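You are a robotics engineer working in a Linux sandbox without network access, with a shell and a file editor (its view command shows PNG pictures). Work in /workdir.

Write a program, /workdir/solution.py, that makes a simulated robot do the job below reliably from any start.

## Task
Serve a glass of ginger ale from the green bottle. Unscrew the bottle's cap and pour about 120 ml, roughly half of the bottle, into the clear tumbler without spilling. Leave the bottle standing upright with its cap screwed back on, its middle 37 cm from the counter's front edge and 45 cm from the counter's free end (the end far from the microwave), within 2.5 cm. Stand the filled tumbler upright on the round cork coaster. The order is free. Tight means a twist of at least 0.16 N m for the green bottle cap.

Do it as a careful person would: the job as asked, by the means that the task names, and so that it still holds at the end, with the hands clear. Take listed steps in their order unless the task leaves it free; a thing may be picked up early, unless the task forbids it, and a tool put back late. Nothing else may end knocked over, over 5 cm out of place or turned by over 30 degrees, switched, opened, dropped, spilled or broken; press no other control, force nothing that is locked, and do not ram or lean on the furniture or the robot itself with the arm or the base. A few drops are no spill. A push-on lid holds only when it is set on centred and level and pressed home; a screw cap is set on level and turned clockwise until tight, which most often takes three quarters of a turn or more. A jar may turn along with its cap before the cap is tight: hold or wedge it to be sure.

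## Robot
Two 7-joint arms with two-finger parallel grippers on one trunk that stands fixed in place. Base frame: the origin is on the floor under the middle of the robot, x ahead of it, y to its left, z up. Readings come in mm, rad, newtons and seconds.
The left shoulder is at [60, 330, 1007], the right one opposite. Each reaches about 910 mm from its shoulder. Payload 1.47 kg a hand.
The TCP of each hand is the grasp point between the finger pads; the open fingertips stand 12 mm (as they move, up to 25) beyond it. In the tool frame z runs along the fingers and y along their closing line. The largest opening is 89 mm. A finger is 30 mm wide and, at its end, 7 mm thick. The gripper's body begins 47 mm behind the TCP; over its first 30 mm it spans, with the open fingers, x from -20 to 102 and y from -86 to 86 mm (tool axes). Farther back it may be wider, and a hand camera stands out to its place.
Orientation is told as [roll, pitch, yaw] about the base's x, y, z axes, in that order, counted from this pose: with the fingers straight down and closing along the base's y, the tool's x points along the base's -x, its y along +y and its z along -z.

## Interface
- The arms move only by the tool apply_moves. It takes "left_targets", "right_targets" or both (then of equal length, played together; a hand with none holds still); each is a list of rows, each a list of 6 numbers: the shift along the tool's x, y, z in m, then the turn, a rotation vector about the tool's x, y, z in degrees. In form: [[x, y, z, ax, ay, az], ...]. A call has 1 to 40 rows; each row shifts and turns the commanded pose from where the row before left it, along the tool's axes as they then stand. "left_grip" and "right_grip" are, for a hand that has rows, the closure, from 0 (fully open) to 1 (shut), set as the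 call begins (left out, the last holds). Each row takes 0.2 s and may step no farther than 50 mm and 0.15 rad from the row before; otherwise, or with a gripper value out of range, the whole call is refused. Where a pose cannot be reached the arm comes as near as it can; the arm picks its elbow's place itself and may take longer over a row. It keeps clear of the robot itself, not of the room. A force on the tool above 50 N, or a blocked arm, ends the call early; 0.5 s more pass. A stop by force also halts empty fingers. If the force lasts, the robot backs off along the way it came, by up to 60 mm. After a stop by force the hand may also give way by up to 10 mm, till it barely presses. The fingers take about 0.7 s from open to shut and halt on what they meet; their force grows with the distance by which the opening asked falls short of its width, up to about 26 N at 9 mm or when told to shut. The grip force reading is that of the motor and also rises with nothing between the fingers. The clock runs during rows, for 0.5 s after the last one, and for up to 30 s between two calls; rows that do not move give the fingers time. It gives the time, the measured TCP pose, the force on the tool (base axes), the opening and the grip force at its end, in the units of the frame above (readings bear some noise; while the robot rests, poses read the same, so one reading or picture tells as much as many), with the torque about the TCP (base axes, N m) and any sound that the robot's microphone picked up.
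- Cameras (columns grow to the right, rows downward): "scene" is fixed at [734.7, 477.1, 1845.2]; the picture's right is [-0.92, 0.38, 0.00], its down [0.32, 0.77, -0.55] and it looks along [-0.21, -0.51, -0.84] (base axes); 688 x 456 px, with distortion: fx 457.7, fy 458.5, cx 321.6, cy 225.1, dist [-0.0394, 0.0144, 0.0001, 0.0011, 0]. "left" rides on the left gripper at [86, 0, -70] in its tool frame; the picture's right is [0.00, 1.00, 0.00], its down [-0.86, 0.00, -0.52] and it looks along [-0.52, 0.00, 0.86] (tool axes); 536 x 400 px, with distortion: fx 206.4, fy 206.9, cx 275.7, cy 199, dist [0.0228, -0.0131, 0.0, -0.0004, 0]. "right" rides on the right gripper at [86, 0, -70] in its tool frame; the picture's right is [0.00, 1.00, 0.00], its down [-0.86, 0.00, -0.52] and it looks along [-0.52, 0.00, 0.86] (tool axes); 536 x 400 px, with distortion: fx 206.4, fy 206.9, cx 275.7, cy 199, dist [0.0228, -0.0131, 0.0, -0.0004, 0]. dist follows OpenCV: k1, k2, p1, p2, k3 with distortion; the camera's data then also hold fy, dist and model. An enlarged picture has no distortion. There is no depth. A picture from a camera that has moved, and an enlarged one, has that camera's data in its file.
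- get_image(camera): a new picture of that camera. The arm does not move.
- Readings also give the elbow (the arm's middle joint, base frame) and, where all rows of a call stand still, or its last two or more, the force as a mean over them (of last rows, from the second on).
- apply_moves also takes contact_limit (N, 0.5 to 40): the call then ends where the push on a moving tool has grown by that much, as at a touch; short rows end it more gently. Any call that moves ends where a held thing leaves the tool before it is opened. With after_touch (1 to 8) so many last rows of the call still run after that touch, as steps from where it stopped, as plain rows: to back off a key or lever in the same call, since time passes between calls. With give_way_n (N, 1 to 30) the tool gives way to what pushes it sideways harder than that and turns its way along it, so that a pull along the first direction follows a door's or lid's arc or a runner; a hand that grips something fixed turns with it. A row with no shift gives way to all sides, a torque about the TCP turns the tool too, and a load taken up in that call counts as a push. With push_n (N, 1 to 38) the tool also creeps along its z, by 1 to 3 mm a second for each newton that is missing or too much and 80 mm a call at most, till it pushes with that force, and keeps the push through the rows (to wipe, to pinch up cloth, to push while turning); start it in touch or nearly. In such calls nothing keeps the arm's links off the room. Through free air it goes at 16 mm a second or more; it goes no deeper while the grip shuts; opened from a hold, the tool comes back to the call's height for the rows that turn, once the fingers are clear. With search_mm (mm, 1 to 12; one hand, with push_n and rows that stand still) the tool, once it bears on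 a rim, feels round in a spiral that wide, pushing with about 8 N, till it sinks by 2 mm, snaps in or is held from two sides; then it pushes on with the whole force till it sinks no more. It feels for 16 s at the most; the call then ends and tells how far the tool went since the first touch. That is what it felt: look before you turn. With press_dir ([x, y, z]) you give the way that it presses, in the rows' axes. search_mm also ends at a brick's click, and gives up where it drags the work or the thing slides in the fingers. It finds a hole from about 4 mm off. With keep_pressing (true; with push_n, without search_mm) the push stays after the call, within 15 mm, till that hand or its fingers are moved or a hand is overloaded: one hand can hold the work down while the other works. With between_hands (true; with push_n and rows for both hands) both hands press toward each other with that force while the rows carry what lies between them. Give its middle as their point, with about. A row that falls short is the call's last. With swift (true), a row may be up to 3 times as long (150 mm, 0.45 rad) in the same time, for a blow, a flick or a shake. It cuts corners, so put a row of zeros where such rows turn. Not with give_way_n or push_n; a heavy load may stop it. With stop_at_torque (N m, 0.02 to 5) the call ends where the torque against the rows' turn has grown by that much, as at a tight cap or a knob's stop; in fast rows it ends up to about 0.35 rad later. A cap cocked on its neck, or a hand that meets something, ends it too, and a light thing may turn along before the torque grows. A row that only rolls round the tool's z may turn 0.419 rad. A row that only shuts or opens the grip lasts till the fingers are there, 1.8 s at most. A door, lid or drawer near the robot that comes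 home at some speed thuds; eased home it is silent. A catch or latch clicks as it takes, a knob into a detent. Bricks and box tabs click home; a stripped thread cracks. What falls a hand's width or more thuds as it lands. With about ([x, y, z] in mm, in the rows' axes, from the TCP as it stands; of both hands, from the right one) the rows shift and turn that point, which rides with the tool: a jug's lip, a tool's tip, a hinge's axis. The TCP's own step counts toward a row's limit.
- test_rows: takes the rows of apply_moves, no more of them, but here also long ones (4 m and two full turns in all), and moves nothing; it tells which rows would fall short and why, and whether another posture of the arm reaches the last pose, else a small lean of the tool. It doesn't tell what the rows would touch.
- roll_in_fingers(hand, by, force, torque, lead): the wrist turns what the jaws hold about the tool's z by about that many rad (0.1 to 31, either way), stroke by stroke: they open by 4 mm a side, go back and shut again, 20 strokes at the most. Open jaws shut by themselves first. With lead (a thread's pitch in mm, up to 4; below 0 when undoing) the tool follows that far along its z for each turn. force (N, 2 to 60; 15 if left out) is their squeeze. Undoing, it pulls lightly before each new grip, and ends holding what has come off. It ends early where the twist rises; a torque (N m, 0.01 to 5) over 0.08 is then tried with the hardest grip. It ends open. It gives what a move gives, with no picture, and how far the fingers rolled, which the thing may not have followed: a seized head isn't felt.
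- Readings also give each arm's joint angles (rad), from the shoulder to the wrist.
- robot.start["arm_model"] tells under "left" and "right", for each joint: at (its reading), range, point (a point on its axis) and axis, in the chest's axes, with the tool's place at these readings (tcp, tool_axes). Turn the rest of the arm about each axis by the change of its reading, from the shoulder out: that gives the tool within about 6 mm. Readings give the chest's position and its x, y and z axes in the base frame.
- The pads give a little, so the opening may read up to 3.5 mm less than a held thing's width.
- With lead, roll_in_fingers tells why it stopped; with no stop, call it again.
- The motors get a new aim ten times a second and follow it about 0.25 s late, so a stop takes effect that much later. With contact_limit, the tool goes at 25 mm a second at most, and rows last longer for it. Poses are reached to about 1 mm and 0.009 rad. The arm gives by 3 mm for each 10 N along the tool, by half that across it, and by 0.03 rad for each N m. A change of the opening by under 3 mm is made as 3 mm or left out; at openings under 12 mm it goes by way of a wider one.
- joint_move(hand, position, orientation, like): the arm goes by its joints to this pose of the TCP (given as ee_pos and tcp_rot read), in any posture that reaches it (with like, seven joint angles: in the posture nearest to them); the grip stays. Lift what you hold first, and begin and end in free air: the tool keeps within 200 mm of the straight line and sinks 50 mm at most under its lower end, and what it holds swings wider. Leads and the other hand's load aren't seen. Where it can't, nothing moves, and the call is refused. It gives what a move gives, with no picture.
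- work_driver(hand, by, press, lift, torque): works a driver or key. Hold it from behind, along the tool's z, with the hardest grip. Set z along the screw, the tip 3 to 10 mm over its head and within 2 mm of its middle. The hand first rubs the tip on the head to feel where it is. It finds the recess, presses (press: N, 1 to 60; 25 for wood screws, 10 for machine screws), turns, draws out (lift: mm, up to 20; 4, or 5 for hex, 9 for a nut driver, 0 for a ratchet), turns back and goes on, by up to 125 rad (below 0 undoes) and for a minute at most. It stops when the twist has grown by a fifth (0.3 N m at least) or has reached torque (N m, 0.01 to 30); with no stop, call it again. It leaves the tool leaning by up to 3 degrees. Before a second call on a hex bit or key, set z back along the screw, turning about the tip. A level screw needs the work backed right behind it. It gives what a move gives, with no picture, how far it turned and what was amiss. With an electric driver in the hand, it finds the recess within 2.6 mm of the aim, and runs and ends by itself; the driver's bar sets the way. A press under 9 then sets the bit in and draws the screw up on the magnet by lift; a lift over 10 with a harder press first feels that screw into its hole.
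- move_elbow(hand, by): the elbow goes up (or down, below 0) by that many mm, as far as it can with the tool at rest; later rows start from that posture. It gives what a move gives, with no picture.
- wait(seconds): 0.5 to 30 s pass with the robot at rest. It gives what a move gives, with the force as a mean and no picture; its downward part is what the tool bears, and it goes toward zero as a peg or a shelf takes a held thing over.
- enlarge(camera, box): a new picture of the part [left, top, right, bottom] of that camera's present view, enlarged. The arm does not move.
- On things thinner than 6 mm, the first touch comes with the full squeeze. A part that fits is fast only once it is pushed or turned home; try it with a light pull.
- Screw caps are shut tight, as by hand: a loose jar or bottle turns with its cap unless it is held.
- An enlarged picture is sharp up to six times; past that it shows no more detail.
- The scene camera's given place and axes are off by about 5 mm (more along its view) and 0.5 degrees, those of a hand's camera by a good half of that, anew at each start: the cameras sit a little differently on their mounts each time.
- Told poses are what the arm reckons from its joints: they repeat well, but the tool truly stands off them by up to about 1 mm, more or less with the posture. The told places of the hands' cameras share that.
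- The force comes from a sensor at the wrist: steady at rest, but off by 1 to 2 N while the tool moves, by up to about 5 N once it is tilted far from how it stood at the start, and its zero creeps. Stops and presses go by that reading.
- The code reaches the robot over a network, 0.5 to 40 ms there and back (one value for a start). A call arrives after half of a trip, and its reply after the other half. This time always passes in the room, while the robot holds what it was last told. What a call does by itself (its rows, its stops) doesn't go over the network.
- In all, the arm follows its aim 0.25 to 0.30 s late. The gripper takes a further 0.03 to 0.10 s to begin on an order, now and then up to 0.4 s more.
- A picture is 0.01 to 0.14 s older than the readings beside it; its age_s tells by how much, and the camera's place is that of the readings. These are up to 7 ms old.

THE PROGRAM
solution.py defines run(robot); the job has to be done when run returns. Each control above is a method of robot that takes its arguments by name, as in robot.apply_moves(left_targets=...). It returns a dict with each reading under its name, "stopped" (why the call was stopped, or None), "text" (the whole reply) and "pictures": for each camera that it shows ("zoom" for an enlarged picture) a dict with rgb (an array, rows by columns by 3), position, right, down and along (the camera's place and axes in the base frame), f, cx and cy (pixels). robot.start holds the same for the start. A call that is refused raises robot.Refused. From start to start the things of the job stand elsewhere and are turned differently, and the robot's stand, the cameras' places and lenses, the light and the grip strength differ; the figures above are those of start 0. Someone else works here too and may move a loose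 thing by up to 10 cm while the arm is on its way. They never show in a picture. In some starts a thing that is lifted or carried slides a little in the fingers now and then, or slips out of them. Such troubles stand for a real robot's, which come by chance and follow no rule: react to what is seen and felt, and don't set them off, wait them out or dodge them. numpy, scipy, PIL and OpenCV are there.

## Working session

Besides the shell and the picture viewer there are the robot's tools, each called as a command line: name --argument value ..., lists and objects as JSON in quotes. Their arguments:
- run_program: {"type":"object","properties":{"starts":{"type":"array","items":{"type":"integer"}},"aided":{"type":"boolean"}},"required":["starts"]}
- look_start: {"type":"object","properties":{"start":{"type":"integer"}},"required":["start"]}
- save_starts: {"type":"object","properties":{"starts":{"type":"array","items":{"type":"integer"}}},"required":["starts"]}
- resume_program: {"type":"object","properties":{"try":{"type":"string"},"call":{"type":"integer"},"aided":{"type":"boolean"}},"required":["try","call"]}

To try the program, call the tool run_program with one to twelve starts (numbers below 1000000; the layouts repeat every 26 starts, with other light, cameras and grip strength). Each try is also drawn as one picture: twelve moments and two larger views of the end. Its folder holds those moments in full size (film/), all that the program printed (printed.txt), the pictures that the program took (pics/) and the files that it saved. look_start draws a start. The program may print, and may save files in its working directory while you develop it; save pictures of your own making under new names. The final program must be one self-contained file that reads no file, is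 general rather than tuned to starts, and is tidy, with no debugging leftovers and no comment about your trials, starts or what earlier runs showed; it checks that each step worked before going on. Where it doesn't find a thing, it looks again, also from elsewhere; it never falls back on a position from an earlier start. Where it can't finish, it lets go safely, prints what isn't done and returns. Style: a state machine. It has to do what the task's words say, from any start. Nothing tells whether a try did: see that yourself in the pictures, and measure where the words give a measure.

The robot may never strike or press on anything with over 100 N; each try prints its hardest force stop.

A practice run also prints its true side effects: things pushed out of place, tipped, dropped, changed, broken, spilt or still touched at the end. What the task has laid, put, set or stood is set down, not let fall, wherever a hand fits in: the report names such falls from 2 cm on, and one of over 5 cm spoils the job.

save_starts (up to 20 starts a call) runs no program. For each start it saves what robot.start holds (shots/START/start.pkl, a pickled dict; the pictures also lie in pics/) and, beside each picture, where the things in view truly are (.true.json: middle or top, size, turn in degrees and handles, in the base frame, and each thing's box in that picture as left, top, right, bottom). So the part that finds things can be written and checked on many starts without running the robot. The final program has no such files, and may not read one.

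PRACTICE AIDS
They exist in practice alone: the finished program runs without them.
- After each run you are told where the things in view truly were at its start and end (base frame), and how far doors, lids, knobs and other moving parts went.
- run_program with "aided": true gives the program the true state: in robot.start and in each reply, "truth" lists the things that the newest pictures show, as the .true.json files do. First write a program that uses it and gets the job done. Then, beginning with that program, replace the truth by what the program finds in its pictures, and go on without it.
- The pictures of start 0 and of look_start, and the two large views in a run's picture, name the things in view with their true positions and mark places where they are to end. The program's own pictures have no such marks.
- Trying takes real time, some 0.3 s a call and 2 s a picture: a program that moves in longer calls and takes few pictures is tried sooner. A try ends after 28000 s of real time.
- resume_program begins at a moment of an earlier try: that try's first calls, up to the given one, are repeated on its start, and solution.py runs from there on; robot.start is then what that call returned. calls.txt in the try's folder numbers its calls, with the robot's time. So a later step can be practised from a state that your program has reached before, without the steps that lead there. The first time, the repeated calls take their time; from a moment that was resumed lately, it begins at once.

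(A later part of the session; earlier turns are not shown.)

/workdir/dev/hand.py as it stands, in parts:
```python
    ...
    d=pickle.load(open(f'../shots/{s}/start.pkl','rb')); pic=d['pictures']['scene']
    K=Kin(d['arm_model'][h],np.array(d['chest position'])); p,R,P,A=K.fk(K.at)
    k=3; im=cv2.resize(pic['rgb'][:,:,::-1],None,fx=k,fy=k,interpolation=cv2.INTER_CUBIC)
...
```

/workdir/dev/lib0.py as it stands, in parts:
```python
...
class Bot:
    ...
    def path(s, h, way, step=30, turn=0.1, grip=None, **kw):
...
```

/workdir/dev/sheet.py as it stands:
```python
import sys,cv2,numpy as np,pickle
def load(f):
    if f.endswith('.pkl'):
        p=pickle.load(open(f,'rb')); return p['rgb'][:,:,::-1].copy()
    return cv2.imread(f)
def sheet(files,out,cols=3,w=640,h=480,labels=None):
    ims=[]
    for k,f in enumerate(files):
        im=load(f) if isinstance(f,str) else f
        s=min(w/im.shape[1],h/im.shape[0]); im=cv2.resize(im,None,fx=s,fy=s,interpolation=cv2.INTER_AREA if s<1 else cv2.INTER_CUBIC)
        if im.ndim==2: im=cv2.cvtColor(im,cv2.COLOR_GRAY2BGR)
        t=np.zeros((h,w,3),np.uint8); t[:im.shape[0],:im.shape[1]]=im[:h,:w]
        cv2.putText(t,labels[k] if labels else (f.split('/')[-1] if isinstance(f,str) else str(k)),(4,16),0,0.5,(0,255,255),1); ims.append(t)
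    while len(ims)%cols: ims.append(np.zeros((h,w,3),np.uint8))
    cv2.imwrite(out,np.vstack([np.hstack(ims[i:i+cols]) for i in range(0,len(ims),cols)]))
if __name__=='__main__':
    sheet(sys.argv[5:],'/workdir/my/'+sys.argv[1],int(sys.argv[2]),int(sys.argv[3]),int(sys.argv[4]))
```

run_program --starts '[2,3,5,10,12,21,24,16]' --aided true

```text
start 2: the program crashed; ended at 4 s after 4 calls; force stops 0; side effects: none; picture: runs/007_start2/film.png
truly, at the start (base frame, mm): green bottle middle [714.0, -432.0, 999.0], turned -120.0 degrees; tumbler middle [730.0, -322.0, 971.0], turned -102.0 degrees; counter top top [735.0, 120.0, 925.0], turned 0.0 degrees; coaster middle [498.0, 3.0, 928.0], turned -165.0 degrees
truly, at the end (base frame, mm): green bottle middle [714.0, -432.0, 999.0], turned -120.0 degrees; tumbler middle [730.0, -322.0, 971.0], turned -102.0 degrees; counter top top [735.0, 120.0, 925.0], turned 0.0 degrees; coaster middle [498.0, 3.0, 928.0], turned -165.0 degrees; green bottle cap middle [714.0, -432.0, 1070.0], turned -120.0 degrees
4.3 None ["right hand out of reach, approached as far as the arm can: row 13 (row 13: the arm would meet the robot's body; short by 0.0 mm and 0.122 rad)", "left joints allow a turn about the tool's z of: [1.92, -4.363]", "right joints allow a turn about the tool's z of: [0.0, -6.283]"] [0.297, -0.255, 0.054, 1.564, 0.01, 1.831, -1.223] [-2.334, -1.257, 0.415, 1.442, 1.094, 2.697, 3.056]
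Traceback (most recent call last):
  File "solution.py", line 143, in run
    both(b, rows)
    ~~~~^^^^^^^^^
  File "solution.py", line 122, in both
    rep = b.note(b.r.apply_moves(**{h+'_targets': r+[[0]*6]*(n-len(r)) for h, r in rows.items()}))
                 ~~~~~~~~~~~~~~~^^^^^^^^^^^^^^^^^^^^^^^^^^^^^^^^^^^^^^^^^^^^^^^^^^^^^^^^^^^^^^^^^
Refused: row 3 steps farther than a row can; nothing moved

start 3: the program ran to its end; ended at 6 s after 12 calls; force stops 0; side effects: none; picture: runs/007_start3/film.png
truly, at the start (base frame, mm): green bottle middle [815.0, -49.0, 999.0], turned 84.0 degrees; tumbler middle [698.0, 22.0, 971.0], turned 124.0 degrees; counter top top [685.0, 370.0, 925.0], turned 0.0 degrees; coaster middle [413.0, 54.0, 928.0], turned 38.0 degrees
truly, at the end (base frame, mm): green bottle middle [815.0, -49.0, 999.0], turned 84.0 degrees; tumbler middle [698.0, 22.0, 971.0], turned 124.0 degrees; counter top top [685.0, 370.0, 925.0], turned 0.0 degrees; coaster middle [413.0, 54.0, 928.0], turned 38.0 degrees; green bottle cap middle [815.0, -49.0, 1070.0], turned 84.0 degrees; pill bottle cap middle [850.0, 293.0, 1044.0], turned 0.0 degrees; pill bottle middle [850.0, 293.0, 986.0], turned 0.0 degrees
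2.2 None ["left joints allow a turn about the tool's z of: [1.92, -4.363]", "right joints allow a turn about the tool's z of: [4.712, -1.745]"] [0.609, -0.255, -0.187, 1.56, -0.049, 1.838, -1.161] [0.328, -0.335, -0.171, 1.628, -0.058, 1.841, -1.414]
4.1 None ["left joints allow a turn about the tool's z of: [3.316, -2.618]", "right joints allow a turn about the tool's z of: [2.793, -3.142]"] [0.552, -0.003, -0.187, 1.395, -0.002, 1.754, 0.367] [0.255, -0.096, -0.099, 1.501, -0.012, 1.74, 0.15]
6.2 None ["left joints allow a turn about the tool's z of: [3.84, -2.443]", "right joints allow a turn about the tool's z of: [3.665, -3.84]"] [0.501, -0.187, -0.101, 1.984, -0.494, 0.651, 0.686] [0.208, -0.286, -0.03, 2.105, -0.248, 0.553, 0.33]
{'stopped': None, 'text': 'every row is in reach', 'every row is in reach': '', 'truth': [{'name': 'green bottle', 'centre': [815.0, -49.0, 999.0], 'size': [54.0, 54.0, 149.0], 'yaw': 84.0, 'tilt': 0, 'foot_top_z': [925.0, 1074.0]}, {'name': 'tumbler', 'centre': [698.0, 22.0, 971.0], 'size': [80.0, 78.0, 92.0], 'yaw': 124.0, 'tilt': 0, 'foot_top_z': [925.0, 1017.0]}, {'name': 'counter top', 'top': [685.0, 370.0, 925.0], 'size': [670.0, 1300.0], 'yaw': 0.0}, {'name': 'coaster', 'centre': [413.0, 54.0, 928.0], 'size': [100.0, 100.0, 6.0], 'yaw': 38.0, 'tilt': 0, 'foot_top_z': [925.0, 931.0]}, {'name': 'green bottle cap', 'centre': [815.0, -49.0, 1070.0], 'size': [30.0, 30.0, 15.0], 'yaw': 84.0, 'tilt': 0, 'foot_top_z': [1062.0, 1077.0]}, {'name': 'pill bottle cap', 'centre': [850.0, 293.0, 1044.0], 'size': [54.0, 54.0, 11.0], 'yaw': 0.0, 'tilt': 0, 'foot_top_z': [1038.0, 1049.0]}, {'name': 'pill bottle', 'centre': [850.0, 293.0, 986.0], 'size': [47.0, 47.0, 121.0], 'yaw': 0.0, 'tilt': 0, 'foot_top_z': [925.0, 1046.0]}], 'pictures': {}}
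real 22.450900316238403 1798188658.705519

start 5: the program ran to its end; ended at 7 s after 12 calls; force stops 0; side effects: none; picture: runs/007_start5/film.png
truly, at the start (base frame, mm): green bottle middle [903.0, -285.0, 999.0], turned 148.0 degrees; tumbler middle [601.0, -78.0, 971.0], turned 114.0 degrees; counter top top [685.0, -30.0, 925.0], turned 0.0 degrees; coaster middle [524.0, 177.0, 928.0], turned 1.0 degrees
truly, at the end (base frame, mm): green bottle middle [903.0, -285.0, 999.0], turned 148.0 degrees; tumbler middle [601.0, -78.0, 971.0], turned 114.0 degrees; counter top top [685.0, -30.0, 925.0], turned 0.0 degrees; coaster middle [524.0, 177.0, 928.0], turned 1.0 degrees; green bottle cap middle [903.0, -285.0, 1070.0], turned 148.0 degrees; pill bottle cap middle [924.0, 50.0, 1044.0], turned 0.0 degrees; pill bottle middle [924.0, 50.0, 986.0], turned 0.0 degrees
2.5 None ["left joints allow a turn about the tool's z of: [1.92, -4.363]", "right joints allow a turn about the tool's z of: [4.538, -2.793]"] [0.374, -0.255, -0.005, 1.566, -0.002, 1.833, -1.203] [0.595, -0.361, -0.354, 1.628, -0.127, 1.848, -1.337]
4.4 None ["left joints allow a turn about the tool's z of: [3.316, -2.618]", "right joints allow a turn about the tool's z of: [2.793, -3.142]"] [0.351, -0.009, 0.012, 1.405, -0.002, 1.745, 0.368] [0.485, -0.103, -0.311, 1.503, -0.033, 1.738, 0.168]
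6.2 None ["left joints allow a turn about the tool's z of: [3.84, -2.443]", "right joints allow a turn about the tool's z of: [2.793, -3.84]"] [0.307, -0.182, 0.079, 1.979, -0.428, 0.648, 0.637] [0.492, -0.293, -0.276, 2.091, -0.4, 0.588, 0.442]
{'stopped': None, 'text': 'every row is in reach', 'every row is in reach': '', 'truth': [{'name': 'green bottle', 'centre': [903.0, -285.0, 999.0], 'size': [54.0, 54.0, 149.0], 'yaw': 148.0, 'tilt': 0, 'foot_top_z': [925.0, 1074.0]}, {'name': 'tumbler', 'centre': [601.0, -78.0, 971.0], 'size': [80.0, 78.0, 92.0], 'yaw': 114.0, 'tilt': 0, 'foot_top_z': [925.0, 1017.0]}, {'name': 'counter top', 'top': [685.0, -30.0, 925.0], 'size': [670.0, 1300.0], 'yaw': 0.0}, {'name': 'coaster', 'centre': [524.0, 177.0, 928.0], 'size': [100.0, 100.0, 6.0], 'yaw': 1.0, 'tilt': 0, 'foot_top_z': [925.0, 931.0]}, {'name': 'green bottle cap', 'centre': [903.0, -285.0, 1070.0], 'size': [30.0, 30.0, 15.0], 'yaw': 148.0, 'tilt': 0, 'foot_top_z': [1062.0, 1077.0]}, {'name': 'pill bottle cap', 'centre': [924.0, 50.0, 1044.0], 'size': [54.0, 54.0, 11.0], 'yaw': 0.0, 'tilt': 0, 'foot_top_z': [1038.0, 1049.0]}, {'name': 'pill bottle', 'centre': [924.0, 50.0, 986.0], 'size': [47.0, 47.0, 121.0], 'yaw': 0.0, 'tilt': 0, 'foot_top_z': [925.0, 1046.0]}], 'pictures': {}}
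real 20.881990432739258 1798188612.9315953

start 10: the program ran to its end; ended at 6 s after 12 calls; force stops 0; side effects: none; picture: runs/007_start10/film.png
truly, at the start (base frame, mm): green bottle middle [629.0, -288.0, 999.0], turned 142.0 degrees; tumbler middle [373.0, -148.0, 971.0], turned 62.0 degrees; counter top top [685.0, 120.0, 925.0], turned 0.0 degrees; coaster middle [559.0, 141.0, 928.0], turned 60.0 degrees; green bottle cap middle [629.0, -288.0, 1070.0], turned 142.0 degrees
truly, at the end (base frame, mm): green bottle middle [629.0, -288.0, 999.0], turned 142.0 degrees; tumbler middle [373.0, -148.0, 971.0], turned 62.0 degrees; counter top top [685.0, 120.0, 925.0], turned 0.0 degrees; coaster middle [559.0, 141.0, 928.0], turned 60.0 degrees; green bottle cap middle [629.0, -288.0, 1070.0], turned 142.0 degrees; pill bottle cap middle [850.0, 244.0, 1044.0], turned 0.0 degrees; pill bottle middle [850.0, 244.0, 986.0], turned 0.0 degrees; top counter drawer middle [553.0, -220.0, 773.0], slid to 0.0 (shut 0.0, open 400.0)
truly, parts that move: top counter drawer slides from 0 (shut) to 400 (open) mm: 0 at the start, 0 to 0 on the way, 0 at the end
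2.6 None ["left joints allow a turn about the tool's z of: [1.92, -5.411]", "right joints allow a turn about the tool's z of: [4.538, -2.793]"] [0.089, -0.262, 0.211, 1.564, 0.056, 1.833, -1.258] [0.641, -0.365, -0.382, 1.627, -0.14, 1.852, -1.321]
4.3 None ["left joints allow a turn about the tool's z of: [3.316, -2.618]", "right joints allow a turn about the tool's z of: [2.793, -3.142]"] [0.105, -0.014, 0.257, 1.408, 0.003, 1.745, 0.361] [0.52, -0.106, -0.342, 1.506, -0.037, 1.735, 0.171]
6.3 None ["left joints allow a turn about the tool's z of: [3.665, -3.316]", "right joints allow a turn about the tool's z of: [2.793, -3.84]"] [0.058, -0.19, 0.305, 1.984, -0.36, 0.63, 0.593] [0.525, -0.297, -0.307, 2.094, -0.414, 0.59, 0.452]
{'stopped': None, 'text': 'every row is in reach', 'every row is in reach': '', 'truth': [{'name': 'green bottle', 'centre': [629.0, -288.0, 999.0], 'size': [54.0, 54.0, 149.0], 'yaw': 142.0, 'tilt': 0, 'foot_top_z': [925.0, 1074.0]}, {'name': 'tumbler', 'centre': [373.0, -148.0, 971.0], 'size': [80.0, 78.0, 92.0], 'yaw': 62.0, 'tilt': 0, 'foot_top_z': [925.0, 1017.0]}, {'name': 'counter top', 'top': [685.0, 120.0, 925.0], 'size': [670.0, 1300.0], 'yaw': 0.0}, {'name': 'coaster', 'centre': [559.0, 141.0, 928.0], 'size': [100.0, 100.0, 6.0], 'yaw': 60.0, 'tilt': 0, 'foot_top_z': [925.0, 931.0]}, {'name': 'green bottle cap', 'centre': [629.0, -288.0, 1070.0], 'size': [30.0, 30.0, 15.0], 'yaw': 142.0, 'tilt': 0, 'foot_top_z': [1062.0, 1077.0]}, {'name': 'pill bottle cap', 'centre': [850.0, 244.0, 1044.0], 'size': [54.0, 54.0, 11.0], 'yaw': 0.0, 'tilt': 0, 'foot_top_z': [1038.0, 1049.0]}, {'name': 'pill bottle', 'centre': [850.0, 244.0, 986.0], 'size': [47.0, 47.0, 121.0], 'yaw': 0.0, 'tilt': 0, 'foot_top_z': [925.0, 1046.0]}, {'name': 'top counter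 drawer', 'centre': [553.0, -220.0, 773.0], 'handles': [[327.0, -220.0, 796.0]], 'moves': 'slides', 'axis': [-1.0, 0.0, 0.0], 'now': 0.0, 'shut_open': [0.0, 400.0]}], 'pictures': {}}
real 22.170178651809692 1798188616.0940073

start 12: the program ran to its end; ended at 6 s after 12 calls; force stops 0; side effects: none; picture: runs/007_start12/film.png
truly, at the start (base frame, mm): green bottle middle [816.0, -112.0, 999.0], turned -55.0 degrees; tumbler middle [570.0, 135.0, 971.0], turned -92.0 degrees; counter top top [685.0, 70.0, 925.0], turned 0.0 degrees; coaster middle [386.0, 220.0, 928.0], turned 173.0 degrees
truly, at the end (base frame, mm): green bottle middle [816.0, -112.0, 999.0], turned -55.0 degrees; tumbler middle [570.0, 135.0, 971.0], turned -92.0 degrees; counter top top [685.0, 70.0, 925.0], turned 0.0 degrees; coaster middle [386.0, 220.0, 928.0], turned 173.0 degrees; green bottle cap middle [816.0, -112.0, 1070.0], turned -55.0 degrees; pill bottle cap middle [850.0, 239.0, 1044.0], turned 0.0 degrees; pill bottle middle [850.0, 239.0, 986.0], turned 0.0 degrees
2.0 None ["left joints allow a turn about the tool's z of: [2.967, -4.363]", "right joints allow a turn about the tool's z of: [4.538, -2.793]"] [0.691, -0.267, -0.25, 1.567, -0.066, 1.833, -1.136] [0.777, -0.382, -0.475, 1.621, -0.176, 1.862, -1.286]
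3.9 None ["left joints allow a turn about the tool's z of: [3.316, -2.618]", "right joints allow a turn about the tool's z of: [2.793, -3.316]"] [0.625, -0.01, -0.258, 1.405, -0.002, 1.747, 0.37] [0.642, -0.108, -0.454, 1.501, -0.045, 1.742, 0.183]
5.7 None ["left joints allow a turn about the tool's z of: [3.84, -2.443]", "right joints allow a turn about the tool's z of: [2.793, -3.84]"] [0.656, -0.185, -0.243, 1.972, -0.527, 0.674, 0.698] [0.627, -0.305, -0.396, 2.082, -0.457, 0.611, 0.48]
{'stopped': None, 'text': 'every row is in reach', 'every row is in reach': '', 'truth': [{'name': 'green bottle', 'centre': [816.0, -112.0, 999.0], 'size': [54.0, 54.0, 149.0], 'yaw': -55.0, 'tilt': 0, 'foot_top_z': [925.0, 1074.0]}, {'name': 'tumbler', 'centre': [570.0, 135.0, 971.0], 'size': [80.0, 78.0, 92.0], 'yaw': -92.0, 'tilt': 0, 'foot_top_z': [925.0, 1017.0]}, {'name': 'counter top', 'top': [685.0, 70.0, 925.0], 'size': [670.0, 1300.0], 'yaw': 0.0}, {'name': 'coaster', 'centre': [386.0, 220.0, 928.0], 'size': [100.0, 100.0, 6.0], 'yaw': 173.0, 'tilt': 0, 'foot_top_z': [925.0, 931.0]}, {'name': 'green bottle cap', 'centre': [816.0, -112.0, 1070.0], 'size': [30.0, 30.0, 15.0], 'yaw': -55.0, 'tilt': 0, 'foot_top_z': [1062.0, 1077.0]}, {'name': 'pill bottle cap', 'centre': [850.0, 239.0, 1044.0], 'size': [54.0, 54.0, 11.0], 'yaw': 0.0, 'tilt': 0, 'foot_top_z': [1038.0, 1049.0]}, {'name': 'pill bottle', 'centre': [850.0, 239.0, 986.0], 'size': [47.0, 47.0, 121.0], 'yaw': 0.0, 'tilt': 0, 'foot_top_z': [925.0, 1046.0]}], 'pictures': {}}
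real 22.11627435684204 1798188654.5451062

start 21: the program ran to its end; ended at 6 s after 12 calls; force stops 0; side effects: none; picture: runs/007_start21/film.png
truly, at the start (base frame, mm): green bottle middle [651.0, 67.0, 999.0], turned -3.0 degrees; tumbler middle [478.0, -116.0, 971.0], turned 119.0 degrees; counter top top [735.0, 120.0, 925.0], turned 0.0 degrees; coaster middle [594.0, 491.0, 928.0], turned -81.0 degrees; green bottle cap middle [651.0, 67.0, 1070.0], turned -3.0 degrees
truly, at the end (base frame, mm): green bottle middle [651.0, 67.0, 999.0], turned -3.0 degrees; tumbler middle [478.0, -116.0, 971.0], turned 119.0 degrees; counter top top [735.0, 120.0, 925.0], turned 0.0 degrees; coaster middle [594.0, 491.0, 928.0], turned -81.0 degrees; green bottle cap middle [651.0, 67.0, 1070.0], turned -3.0 degrees; pill bottle cap middle [900.0, 341.0, 1044.0], turned 0.0 degrees; pill bottle middle [900.0, 341.0, 986.0], turned 0.0 degrees
truly, parts that move: top counter drawer slides from 0 (shut) to 400 (open) mm: 0 at the start, 0 to 0 on the way, 0 at the end
2.3 None ["left joints allow a turn about the tool's z of: [2.967, -4.363]", "right joints allow a turn about the tool's z of: [4.538, -2.793]"] [0.745, -0.271, -0.29, 1.567, -0.077, 1.833, -1.126] [0.592, -0.358, -0.353, 1.628, -0.126, 1.848, -1.34]
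4.2 None ["left joints allow a turn about the tool's z of: [3.316, -2.618]", "right joints allow a turn about the tool's z of: [2.793, -3.142]"] [0.668, -0.01, -0.305, 1.405, 0.0, 1.747, 0.367] [0.48, -0.101, -0.309, 1.499, -0.03, 1.742, 0.168]
6.2 None ["left joints allow a turn about the tool's z of: [3.84, -2.443]", "right joints allow a turn about the tool's z of: [2.793, -3.84]"] [0.719, -0.187, -0.297, 1.97, -0.555, 0.681, 0.716] [0.49, -0.298, -0.278, 2.098, -0.401, 0.585, 0.44]
{'stopped': None, 'text': 'every row is in reach', 'every row is in reach': '', 'truth': [{'name': 'green bottle', 'centre': [651.0, 67.0, 999.0], 'size': [54.0, 54.0, 149.0], 'yaw': -3.0, 'tilt': 0, 'foot_top_z': [925.0, 1074.0]}, {'name': 'tumbler', 'centre': [478.0, -116.0, 971.0], 'size': [80.0, 78.0, 92.0], 'yaw': 119.0, 'tilt': 0, 'foot_top_z': [925.0, 1017.0]}, {'name': 'counter top', 'top': [735.0, 120.0, 925.0], 'size': [670.0, 1300.0], 'yaw': 0.0}, {'name': 'coaster', 'centre': [594.0, 491.0, 928.0], 'size': [100.0, 100.0, 6.0], 'yaw': -81.0, 'tilt': 0, 'foot_top_z': [925.0, 931.0]}, {'name': 'green bottle cap', 'centre': [651.0, 67.0, 1070.0], 'size': [30.0, 30.0, 15.0], 'yaw': -3.0, 'tilt': 0, 'foot_top_z': [1062.0, 1077.0]}, {'name': 'pill bottle cap', 'centre': [900.0, 341.0, 1044.0], 'size': [54.0, 54.0, 11.0], 'yaw': 0.0, 'tilt': 0, 'foot_top_z': [1038.0, 1049.0]}, {'name': 'pill bottle', 'centre': [900.0, 341.0, 986.0], 'size': [47.0, 47.0, 121.0], 'yaw': 0.0, 'tilt': 0, 'foot_top_z': [925.0, 1046.0]}], 'pictures': {}}
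real 22.29581880569458 1798188615.1801944

start 24: the program crashed; ended at 4 s after 4 calls; force stops 0; side effects: none; picture: runs/007_start24/film.png
truly, at the start (base frame, mm): green bottle middle [683.0, -244.0, 999.0], turned -22.0 degrees; tumbler middle [729.0, -44.0, 971.0], turned -26.0 degrees; counter top top [685.0, -30.0, 925.0], turned 0.0 degrees; coaster middle [395.0, 112.0, 928.0], turned 144.0 degrees
truly, at the end (base frame, mm): green bottle middle [683.0, -244.0, 999.0], turned -22.0 degrees; tumbler middle [729.0, -44.0, 971.0], turned -26.0 degrees; counter top top [685.0, -30.0, 925.0], turned 0.0 degrees; coaster middle [395.0, 112.0, 928.0], turned 144.0 degrees; green bottle cap middle [683.0, -244.0, 1070.0], turned -22.0 degrees
3.7 None ["right hand out of reach, approached as far as the arm can: row 10 (row 10: the arm would meet the robot's body; short by 0.0 mm and 0.105 rad)", "left joints allow a turn about the tool's z of: [1.92, -5.411]", "right joints allow a turn about the tool's z of: [0.0, -6.283]"] [0.244, -0.253, 0.093, 1.56, 0.023, 1.836, -1.232] [-2.344, -1.26, 0.41, 1.447, 1.1, 2.705, 3.06]
Traceback (most recent call last):
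  File "solution.py", line 143, in run
    both(b, rows)
    ~~~~^^^^^^^^^
  File "solution.py", line 122, in both
    rep = b.note(b.r.apply_moves(**{h+'_targets': r+[[0]*6]*(n-len(r)) for h, r in rows.items()}))
                 ~~~~~~~~~~~~~~~^^^^^^^^^^^^^^^^^^^^^^^^^^^^^^^^^^^^^^^^^^^^^^^^^^^^^^^^^^^^^^^^^
Refused: row 3 steps farther than a row can; nothing moved

start 16: the program ran to its end; ended at 6 s after 12 calls; force stops 0; side effects: none; picture: runs/007_start16/film.png
truly, at the start (base frame, mm): green bottle middle [897.0, -240.0, 999.0], turned -35.0 degrees; tumbler middle [559.0, -178.0, 971.0], turned -104.0 degrees; counter top top [735.0, 120.0, 925.0], turned 0.0 degrees; coaster middle [801.0, 101.0, 928.0], turned 24.0 degrees
truly, at the end (base frame, mm): green bottle middle [897.0, -240.0, 999.0], turned -35.0 degrees; tumbler middle [559.0, -178.0, 971.0], turned -104.0 degrees; counter top top [735.0, 120.0, 925.0], turned 0.0 degrees; coaster middle [801.0, 101.0, 928.0], turned 24.0 degrees; green bottle cap middle [897.0, -240.0, 1070.0], turned -35.0 degrees; pill bottle cap middle [995.0, 200.0, 1044.0], turned 0.0 degrees; pill bottle middle [995.0, 200.0, 986.0], turned 0.0 degrees
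truly, parts that move: top counter drawer slides from 0 (shut) to 400 (open) mm: 0 at the start, 0 to 0 on the way, 0 at the end
2.5 None ["left joints allow a turn about the tool's z of: [1.92, -4.363]", "right joints allow a turn about the tool's z of: [4.538, -2.793]"] [0.585, -0.255, -0.168, 1.557, -0.045, 1.838, -1.159] [0.581, -0.358, -0.346, 1.63, -0.124, 1.847, -1.347]
4.3 None ["left joints allow a turn about the tool's z of: [3.316, -2.618]", "right joints allow a turn about the tool's z of: [2.793, -3.142]"] [0.531, -0.005, -0.166, 1.398, -0.002, 1.752, 0.368] [0.473, -0.105, -0.297, 1.503, -0.035, 1.738, 0.173]
6.2 None ["left joints allow a turn about the tool's z of: [3.84, -2.443]", "right joints allow a turn about the tool's z of: [2.793, -3.84]"] [0.483, -0.183, -0.084, 1.983, -0.485, 0.651, 0.674] [0.463, -0.293, -0.255, 2.096, -0.382, 0.579, 0.429]
{'stopped': None, 'text': 'every row is in reach', 'every row is in reach': '', 'truth': [{'name': 'green bottle', 'centre': [897.0, -240.0, 999.0], 'size': [54.0, 54.0, 149.0], 'yaw': -35.0, 'tilt': 0, 'foot_top_z': [925.0, 1074.0]}, {'name': 'tumbler', 'centre': [559.0, -178.0, 971.0], 'size': [80.0, 78.0, 92.0], 'yaw': -104.0, 'tilt': 0, 'foot_top_z': [925.0, 1017.0]}, {'name': 'counter top', 'top': [735.0, 120.0, 925.0], 'size': [670.0, 1300.0], 'yaw': 0.0}, {'name': 'coaster', 'centre': [801.0, 101.0, 928.0], 'size': [100.0, 100.0, 6.0], 'yaw': 24.0, 'tilt': 0, 'foot_top_z': [925.0, 931.0]}, {'name': 'green bottle cap', 'centre': [897.0, -240.0, 1070.0], 'size': [30.0, 30.0, 15.0], 'yaw': -35.0, 'tilt': 0, 'foot_top_z': [1062.0, 1077.0]}, {'name': 'pill bottle cap', 'centre': [995.0, 200.0, 1044.0], 'size': [54.0, 54.0, 11.0], 'yaw': 0.0, 'tilt': 0, 'foot_top_z': [1038.0, 1049.0]}, {'name': 'pill bottle',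 'centre': [995.0, 200.0, 986.0], 'size': [47.0, 47.0, 121.0], 'yaw': 0.0, 'tilt': 0, 'foot_top_z': [925.0, 1046.0]}], 'pictures': {}}
real 21.99757480621338 1798188657.758096
```

```bash
cd /workdir/runs; ls; for d in 0*; do [ -f $d/start.pkl ] && ls -l --time-style=full-iso $d/start.pkl $d/z_scene.pkl | cut -c30-; done; cat $(ls -d */ | tail -1)printed.txt | cut -c1-600
```

```text
003_start3
004_start0
005_start0
006_start0
007_start10
007_start12
007_start16
007_start2
007_start21
007_start24
007_start3
007_start5
165 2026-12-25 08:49:53.934751971 +0000 007_start10/start.pkl
856 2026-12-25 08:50:15.846751758 +0000 007_start10/z_scene.pkl
040 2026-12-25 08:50:32.429499151 +0000 007_start12/start.pkl
419 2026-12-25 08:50:54.314751384 +0000 007_start12/z_scene.pkl
038 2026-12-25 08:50:35.766751565 +0000 007_start16/start.pkl
632 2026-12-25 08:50:57.506081398 +0000 007_start16/z_scene.pkl
031 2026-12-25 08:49:52.074751989 +0000 007_start2/start.pkl
170 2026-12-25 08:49:52.894751981 +0000 007_start21/start.pkl
632 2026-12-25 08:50:14.837815985 +0000 007_start21/z_scene.pkl
037 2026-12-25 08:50:38.214751541 +0000 007_start24/start.pkl
039 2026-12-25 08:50:36.262751560 +0000 007_start3/start.pkl
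073 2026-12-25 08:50:58.486956271 +0000 007_start3/z_scene.pkl
037 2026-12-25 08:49:52.070751989 +0000 007_start5/start.pkl
391 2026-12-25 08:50:12.627301652 +0000 007_start5/z_scene.pkl
2.5 None ["left joints allow a turn about the tool's z of: [1.92, -4.363]", "right joints allow a turn about the tool's z of: [4.538, -2.793]"] [0.374, -0.255, -0.005, 1.566, -0.002, 1.833, -1.203] [0.595, -0.361, -0.354, 1.628, -0.127, 1.848, -1.337]
4.4 None ["left joints allow a turn about the tool's z of: [3.316, -2.618]", "right joints allow a turn about the tool's z of: [2.793, -3.142]"] [0.351, -0.009, 0.012, 1.405, -0.002, 1.745, 0.368] [0.485, -0.103, -0.311, 1.503, -0.033, 1.738, 0.168]
6.2 None ["left joints allow a turn about the tool's z of: [3.84, -2.443]", "right joints allow a turn about the tool's z of: [2.793, -3.84]"] [0.307, -0.182, 0.079, 1.979, -0.428, 0.648, 0.637] [0.492, -0.293, -0.276, 2.091, -0.4, 0.588, 0.442]
{'stopped': None, 'text': 'every row is in reach', 'every row is in reach': '', 'truth': [{'name': 'green bottle', 'centre': [903.0, -285.0, 999.0], 'size': [54.0, 54.0, 149.0], 'yaw': 148.0, 'tilt': 0, 'foot_top_z': [925.0, 1074.0]}, {'name': 'tumbler', 'centre': [601.0, -78.0, 971.0], 'size': [80.0, 78.0, 92.0], 'yaw': 114.0, 'tilt': 0, 'foot_top_z': [925.0, 1017.0]}, {'name': 'counter top', 'top': [685.0, -30.0, 925.0], 'size': [670.0, 1300.0], 'yaw': 0.0}, {'name': 'coaster', 'centre': [524.0, 177.0, 928.0], 'size': [100.0, 100.0, 6.0], 'yaw': 1.0, 'tilt': 0, 'foot_top_z': [925.0, 931.0]},
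real 20.881990432739258 1798188612.9315953ls: cannot access '007_start2/z_scene.pkl': No such file or directory
ls: cannot access '007_start24/z_scene.pkl': No such file or directory
```

```bash
cd /workdir/dev; python3 -c "
import pickle
for s in range(40):
    d=pickle.load(open(f'../shots/{s}/start.pkl','rb'))
    l,r=d['left_joint angles'],d['right_joint angles']
    if l[6]>-2.3 or r[6]>-2.3 or abs(l[0])>1.3 or abs(r[0])>1.4: print(s,l,r)
"; cd ../runs/007_start5; python3 /workdir/dev/sheet.py a.png 4 536 400 v1_left.pkl v2_left.pkl v3_left.pkl v4_scene.pkl v1_right.pkl v2_right.pkl v3_right.pkl z_scene.pkl ../007_start10/v[123]_right.pkl ../007_start10/z_scene.pkl
```

```text
2 [0.67, 0.438, 0.023, 0.661, -0.01, 2.042, -2.457] [-0.798, -0.124, -0.307, 1.403, -0.038, 1.857, 2.03]
6 [0.953, 0.079, -0.03, 1.072, 0.003, 1.991, -2.218] [-1.187, -0.599, 0.445, 1.433, 0.314, 2.236, 2.525]
11 [0.773, -0.175, -0.138, 1.461, -0.024, 1.855, -2.512] [-0.768, -0.119, -0.012, 1.405, -0.002, 1.855, 2.361]
14 [0.721, -0.206, 0.08, 1.492, 0.017, 1.855, -2.337] [-0.644, -0.12, -0.216, 1.403, -0.026, 1.855, 2.276]
19 [0.457, 0.286, 0.253, 0.906, -0.077, 1.96, -2.471] [-1.223, -0.663, 0.463, 1.531, 0.346, 2.192, 2.501]
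24 [0.518, -0.141, 0.094, 1.428, 0.012, 1.855, -2.527] [-0.768, -0.244, -0.127, 1.204, -0.037, 2.182, 2.229]
28 [0.426, 0.269, 0.276, 0.932, -0.079, 1.95, -2.48] [-1.333, -0.265, 0.124, 1.246, 0.038, 2.157, 1.95]
38 [0.721, -0.234, -0.024, 1.18, -0.007, 2.197, -2.449] [-0.55, -0.12, -0.175, 1.403, -0.021, 1.855, 2.412]
```

View /workdir/my/a.png

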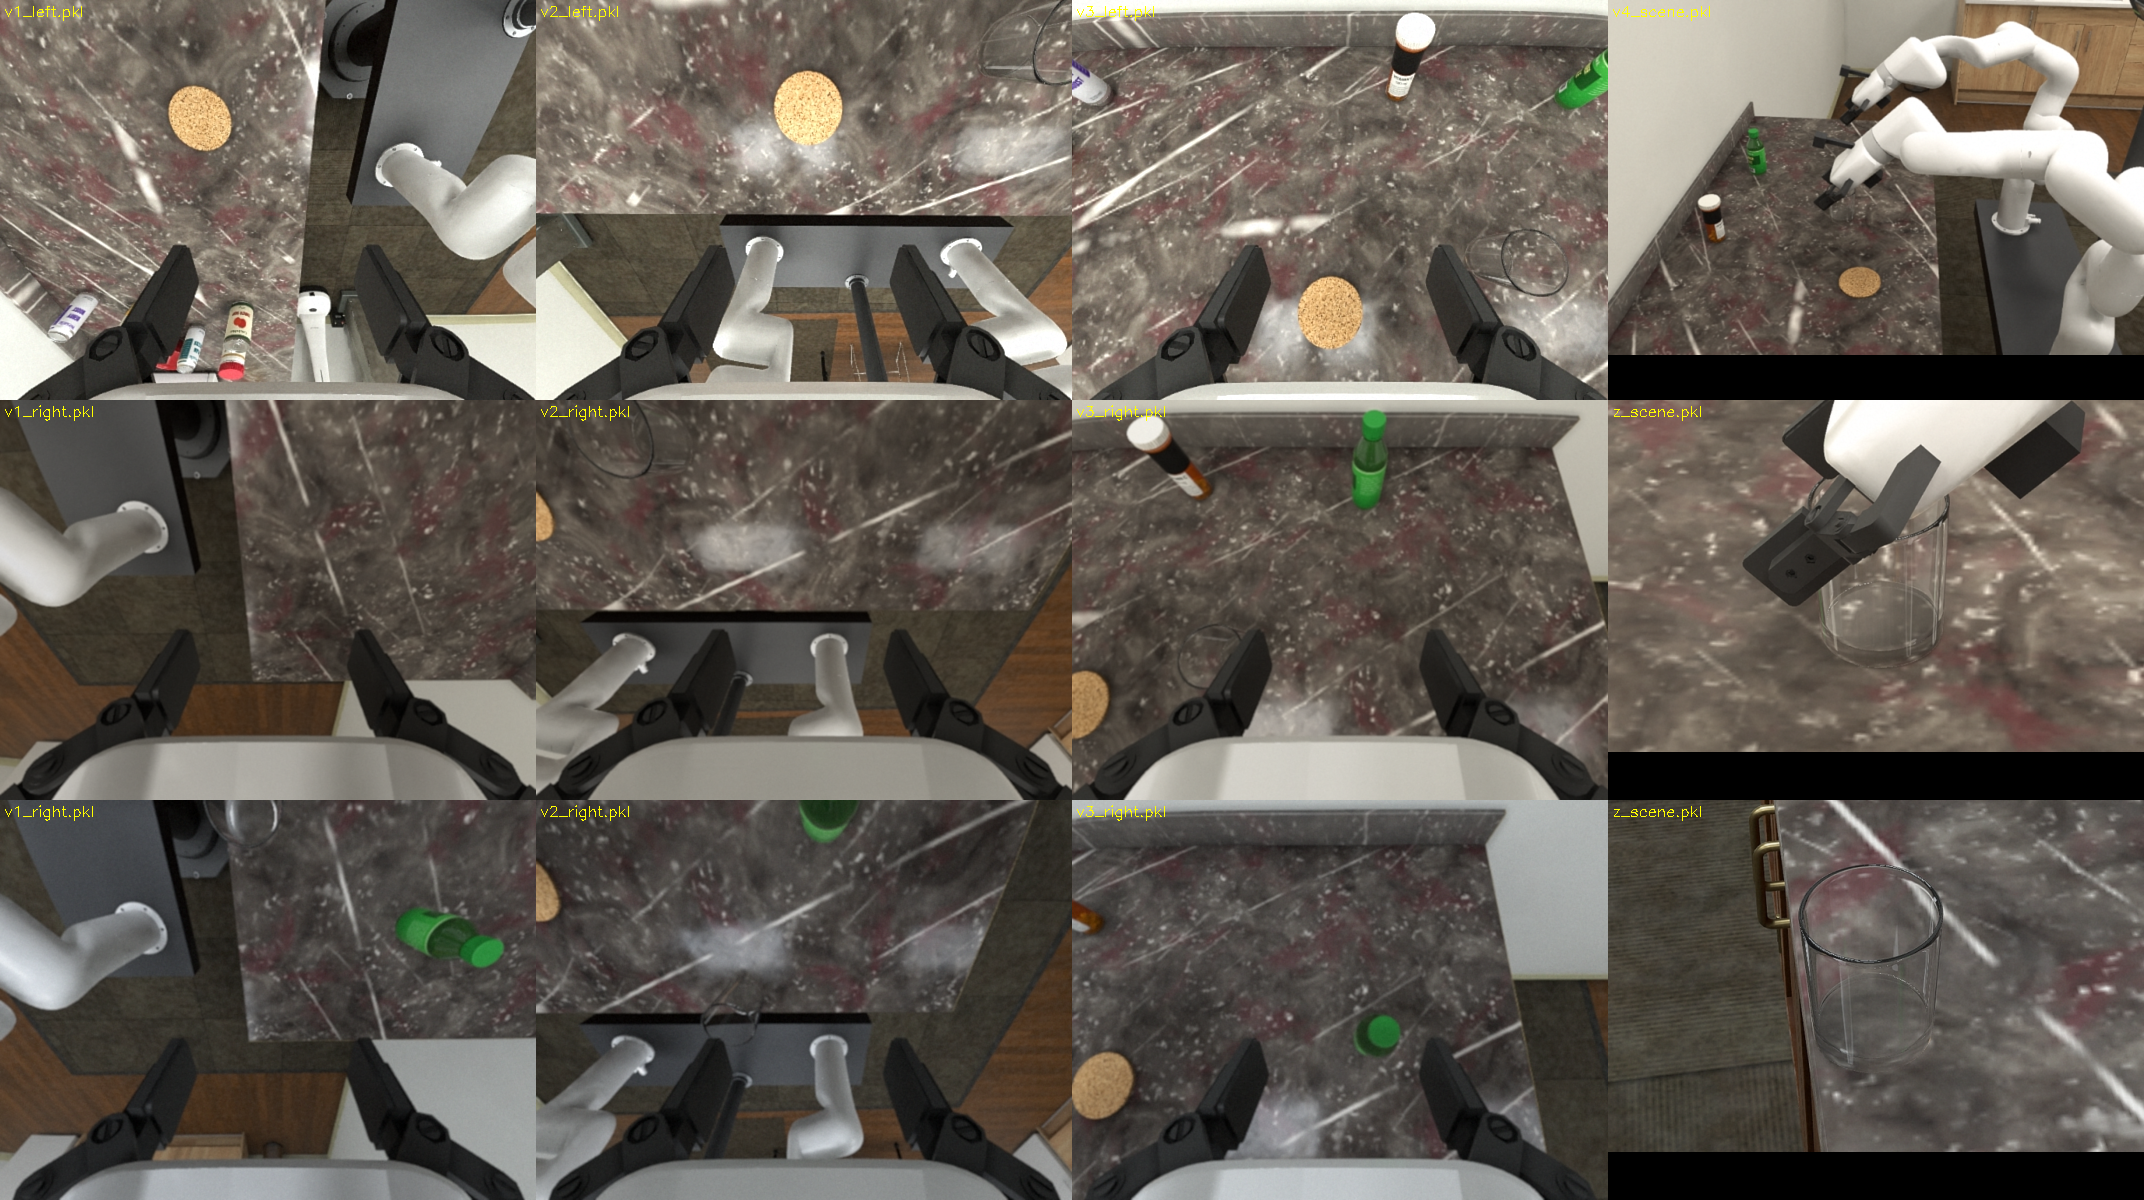

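```bash
cd /workdir/dev; mkdir -p src; cat > src/a_head.py <<'EOF'
"""Serve a glass of ginger ale: a state machine for a robot with two arms.

The tumbler is stood on the coaster.  One hand holds the bottle from the side while the other
takes the cap off and keeps it.  The pour is weighed at the wrist, the cap is screwed back on,
and the bottle is left at its place.  Lengths are in mm, in the robot's base frame.
"""
import itertools
import time
import warnings

import cv2
import numpy as np
from scipy import ndimage
from scipy.optimize import least_squares
from scipy.spatial.transform import Rotation

# What the task asks for.
PORTION_ML = 120.0
PLACE_FROM_FRONT, PLACE_FROM_END = 370.0, 450.0
TIGHT_NM = 0.16

# The things.  Heights count from a thing's foot, outlines are (height, radius).
COUNTER_HEIGHT, COUNTER_DEPTH = 925.0, 680.0
BOTTLE_OUTLINE = np.array([(0, 25), (5, 27), (87, 27), (100, 26), (110, 23), (120, 17.5),
                           (129, 12.5), (133, 14.5), (137, 14.5), (137.5, 12.3), (149, 12.3)])
BOTTLE_R, MOUTH_H, MOUTH_R = 27.0, 149.0, 12.3
RING_LOW, RING_TOP, RING_R = 133.0, 137.0, 14.5
CAP_R, CAP_H, CAP_TOP = 15.0, 15.0, 152.3
TUMBLER_R, TUMBLER_H, RIM_R = 40.0, 92.0, 38.3
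COASTER_R, COASTER_H = 50.0, 6.0

HANDS = ("left", "right")
OTHER = {"left": "right", "right": "left"}
SIDE = {"left": 1.0, "right": -1.0}
OPENING = 88.8
UP = np.array([0.0, 0.0, 1.0])
FINGERS_DOWN = np.diag([-1.0, 1.0, -1.0])


class Trouble(Exception):
    """A step has not worked."""


# ---------------------------------------------------------------------------- geometry

def turn(vector):
    """Rotation matrix of a rotation vector (or of a stack of them)."""
    return Rotation.from_rotvec(np.asarray(vector, float)).as_matrix()


def turn_of(matrix):
    """Rotation vector of a rotation matrix (or of a stack of them)."""
    return Rotation.from_matrix(matrix).as_rotvec()


def norm(vector):
    return np.linalg.norm(vector, axis=-1)


def heading(degrees):
    angle = np.radians(degrees)
    return np.stack([np.cos(angle), np.sin(angle), np.zeros_like(angle)], -1)


def at(xy, z):
    return np.array([xy[0], xy[1], z], float)


def aim(yaw, pitch):
    """Tool axes with the fingers along yaw, pitch degrees under level, and the camera on top."""
    ahead, pitch = heading(float(yaw)), np.radians(pitch)
    z = ahead * np.cos(pitch) - UP * np.sin(pitch)
    x = ahead * np.sin(pitch) + UP * np.cos(pitch)
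    return np.column_stack([x, np.cross(z, x), z])


def circle(radius, count=48):
    return radius * heading(np.arange(count) * 360.0 / count)


def corners(low, high):
    return np.array(list(itertools.product(*zip(low, high))), float)


def fingertip(width):
    """How far the fingertips stand beyond the TCP at this opening."""
    return np.sqrt(55.0 ** 2 - (35.5 - (OPENING - width) / 2) ** 2) - 30.0


def hand_boxes(width):
    """Boxes in tool axes that hold the gripper at this opening, without its camera."""
    half, tip = width / 2, fingertip(width)
    boxes = [((-22, -52, -90), (22, 52, -47)), ((-34, -52, -150), (34, 52, -90)),
             ((-55, -22, -122), (-30, 22, -83))]
    for s in (-1, 1):
        boxes.append(((-16, s * half, tip - 45), (16, s * (half + 13), tip)))
        boxes.append(((-16, s * half, tip - 80), (16, s * (half + 42), tip - 45)))
    return [(np.minimum(a, b), np.maximum(a, b)) for a, b in boxes]

EOF
cat > src/b_vision.py <<'EOF'

# ---------------------------------------------------------------------------- vision

class View:
    """A picture with its camera.  `mount` corrects the told place: 3 shifts, 3 turns."""

    def __init__(self, camera, picture, mount, solids=()):
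        self.camera, self.mount = camera, mount
        self.rgb = np.asarray(picture["rgb"], np.uint8)
        self.focal = np.array([picture["f"], picture.get("fy") or picture["f"]])
        self.middle = np.array([picture["cx"], picture["cy"]])
        self.dist = np.array(picture["dist"] if picture.get("dist") is not None else [0.0] * 5)
        self.told_place = np.array(picture["position"], float)
        axes = np.column_stack([picture["right"], picture["down"], picture["along"]])
        self.told_axes = Rotation.from_matrix(axes).as_matrix()
        self.clear = np.ones(self.rgb.shape[:2], np.uint8)
        for solid in solids:
            self._hide(solid)

    def _hide(self, solid):
        solid = solid[self.depth(solid) > 8]
        if len(solid) > 2:
            hull = cv2.convexHull(np.clip(self.project(solid), -9999, 9999).astype(np.int32))
            cv2.fillConvexPoly(self.clear, hull, 0)

    def pose(self, mount=None):
        mount = self.mount if mount is None else mount
        return self.told_place + self.told_axes @ mount[:3], self.told_axes @ turn(mount[3:])

    def depth(self, points):
        place, axes = self.pose()
        return (points - place) @ axes[:, 2]

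    def project(self, points):
        place, axes = self.pose()
        local = (points - place) @ axes
        z = np.maximum(local[..., 2], 1e-3)
        x, y = local[..., 0] / z, local[..., 1] / z
        k1, k2, p1, p2, k3 = self.dist
        r2 = np.minimum(x * x + y * y, 3.0)
        gain = 1 + r2 * (k1 + r2 * (k2 + r2 * k3))
        bent = np.stack([x * gain + 2 * p1 * x * y + p2 * (r2 + 2 * x * x),
                         y * gain + 2 * p2 * x * y + p1 * (r2 + 2 * y * y)], -1)
        return np.where(local[..., 2:] > 1, bent * self.focal + self.middle, -1e4)

    def rays(self, points):
        """Directions in the camera's own axes toward points."""
        place, axes = self.pose()
        return (points - place) @ axes

    def sample(self, image, points):
        """The image's values where the points show, and whether they are in clear view."""
        pixels = np.clip(self.project(points), -1e4, 1e4).astype(np.float32)
        grid = pixels.reshape(-1, pixels.shape[-2], 2)
        values = cv2.remap(image, grid, None, cv2.INTER_LINEAR, borderMode=cv2.BORDER_REPLICATE)
        seen = cv2.remap(self.clear, grid, None, cv2.INTER_NEAREST)
        shape = pixels.shape[:-1]
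        return values.reshape(shape + image.shape[2:]), seen.reshape(shape) > 0

    def pixel_mm(self, point):
        return self.depth(point) / self.focal[0]

    def grey(self):
        return np.log(self.rgb.astype(np.float32).mean(2) + 12)

    def greenness(self):
        r, g, b = np.moveaxis(self.rgb.astype(np.float32), 2, 0)
        return (g - (r + b) / 2) / (g + 20)

    def corkness(self):
        r, g, b = np.moveaxis(cv2.blur(self.rgb.astype(np.float32), (3, 3)), 2, 0)
        return np.minimum(2 * (g - b), 3 * (r - g) + 0.5 * (r - b)) / (r + 40)


def plan_grid(low, high, step, z):
    """Points of a level grid: x grows with the row, y with the column."""
    x, y = np.meshgrid(np.arange(low[0], high[0], step), np.arange(low[1], high[1], step),
                       indexing="ij")
    return np.stack([x, y, np.full_like(x, z)], -1).astype(np.float32)


def blur(image, sigma):
    return cv2.GaussianBlur(image, (0, 0), sigma)


def peak_offset(a, b, c):
    """Where the parabola through three values at -1, 0 and 1 has its top."""
    return 0.5 * (a - c) / min(a - 2 * b + c, -1e-9)


SURVEY_LOW, SURVEY_HIGH = np.array([200.0, -950.0]), np.array([1100.0, 750.0])


def texture_maps(views, z, step):
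    """The views laid flat on the level z, with only their fine texture left."""
    grid = plan_grid(SURVEY_LOW, SURVEY_HIGH, step, z)
    maps = []
    for view in views:
        flat, seen = view.sample(blur(view.grey(), 0.6), grid)
        maps.append((blur(flat, 1.6 / step) - blur(flat, 9.0 / step), seen))
    return grid, maps


def calibrate(views, mounts):
    """Fits the cameras' mounts and the counter's height so that its texture agrees in all views."""
    step, half, reach, level = 2.0, 14, 10, COUNTER_HEIGHT
    names = sorted(mounts)
    prior = np.concatenate([[3.5] * 3 + [0.006] * 3 if n == "scene" else [2.0] * 3 + [0.0035] * 3
                            for n in names] + [[4.0]])
    grid, maps = texture_maps(views, level, step)
    edge = half + reach
    whole = [ndimage.minimum_filter(seen, 2 * half + 9, mode="constant") for _, seen in maps]
    ends = [[] for _ in views]
    count = 0
    for a, b in itertools.combinations(range(len(views)), 2):
        for i, j in np.argwhere((whole[a] & whole[b])[edge:-edge:26, edge:-edge:26]) * 26 + edge:
            fit = cv2.matchTemplate(maps[b][0][i - edge:i + edge + 1, j - edge:j + edge + 1],
                                    maps[a][0][i - half:i + half + 1, j - half:j + half + 1],
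                                    cv2.TM_CCOEFF_NORMED)
            _, best, _, (v, u) = cv2.minMaxLoc(fit)
            if best > 0.7 and 0 < min(u, v) and max(u, v) < 2 * reach:
                shift = np.array([u - reach + peak_offset(*fit[u - 1:u + 2, v]),
                                  v - reach + peak_offset(*fit[u, v - 1:v + 2]), 0.0])
                ends[a].append((count, 1, *grid[i, j]))
                ends[b].append((count, -1, *(grid[i, j] + step * shift)))
                count += 1
    if count < 60:
        raise Trouble("the counter's top does not show well enough in the pictures")
    sights = [(view, e[:, 0].astype(int), e[:, 1:2], view.rays(e[:, 2:]))
              for view, e in zip(views, map(np.array, ends)) if len(e)]

    def misfit(scaled):
        x = scaled * prior
        gaps = np.zeros((count, 2))
        for view, index, sign, rays in sights:
            k = 6 * names.index(view.camera)
            place, axes = view.pose(x[k:k + 6])
            along = rays @ axes.T
            gaps[index] += sign * (place + along * (level + x[-1] - place[2]) / along[:, 2:])[:, :2]
        gaps /= (1 + (gaps ** 2).sum(1, keepdims=True) / 1.5 ** 2) ** 0.25
        return np.concatenate([gaps.ravel() / 2.5, scaled])

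    found = least_squares(misfit, np.zeros(len(prior)), max_nfev=12).x * prior
    for k, name in enumerate(names):
        mounts[name][:] = found[6 * k:6 * k + 6]
    return level + found[-1]

EOF
cat > load.py <<'EOF'
import glob,pickle,json,os,sys,numpy as np
def build(parts):
    src=''.join(open(f).read() for f in sorted(glob.glob('/workdir/dev/src/*.py')) if os.path.basename(f)[0] in parts)
    open('/tmp/built.py','w').write(src); g={'__name__':'built'}; exec(compile(src,'/tmp/built.py','exec'),g); return g
np.set_printoptions(precision=2,suppress=True,linewidth=170)
def truth(s):
    T={}
    for c in ['scene','left','right']:
        for t in json.load(open(f'/workdir/shots/{s%26}/pics/000_{c}.true.json'))['things']: T.setdefault(t['name'],t)
    c=T['counter top']['top']
    return dict(bottle=np.array(T['green bottle']['centre'][:2]),tumbler=np.array(T['tumbler']['centre'][:2]),coaster=np.array(T['coaster']['centre'][:2]),corner=np.array([c[0]-355,c[1]-670]))
EOF
cat > t_cal.py <<'EOF'
from load import *
globals().update(build('ab'))
from sheet import sheet
def from_rpy(r): return Rotation.from_euler('xyz', r).as_matrix() @ FINGERS_DOWN
def mkview(cam,pic,state,mounts):
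    solids=[]
    for h in HANDS:
        p=np.array(state[h+'_ee_pos']); R=from_rpy(state[h+'_tcp_rot'])
        for lo,hi in hand_boxes(state[h+'_width']):
            g=np.stack(np.meshgrid(*[np.linspace(a-2,b+2,4) for a,b in zip(lo,hi)]),-1).reshape(-1,3)
            solids.append(p+g@R.T)
    return View(cam,pic,mounts[cam],solids)
def survey(d):
    st=pickle.load(open(d+'/start.pkl','rb')); mounts={n:np.zeros(6) for n in ['left','right','scene']}
    V=[mkview(c,st['pictures'][c],st,mounts) for c in mounts]
    for k in (1,2,3):
        for h in HANDS:
            p=pickle.load(open(f'{d}/v{k}_{h}.pkl','rb')); V.append(mkview(h,p,p['state'],mounts))
    return V,mounts
if __name__=='__main__':
  for s in [3,5,10,12,21,16]:
    V,mounts=survey(f'../runs/007_start{s}')
    t=time.time(); z=calibrate(V,mounts)
    print(s,round(z,2),{n:np.r_[m[:3],np.degrees(m[3:])].round(2).tolist() for n,m in mounts.items()},round(time.time()-t,2))
    if s==5:
        grid=plan_grid(SURVEY_LOW,SURVEY_HIGH,2.,z); ims=[]
        for v in V:
            im,seen=v.sample(v.rgb,grid); im[~seen]//=4; ims.append(im[:,:,::-1].copy())
        sheet(ims,'../my/a.png',3,680,360)
EOF
python3 t_cal.py
```

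```text
(no output)
```

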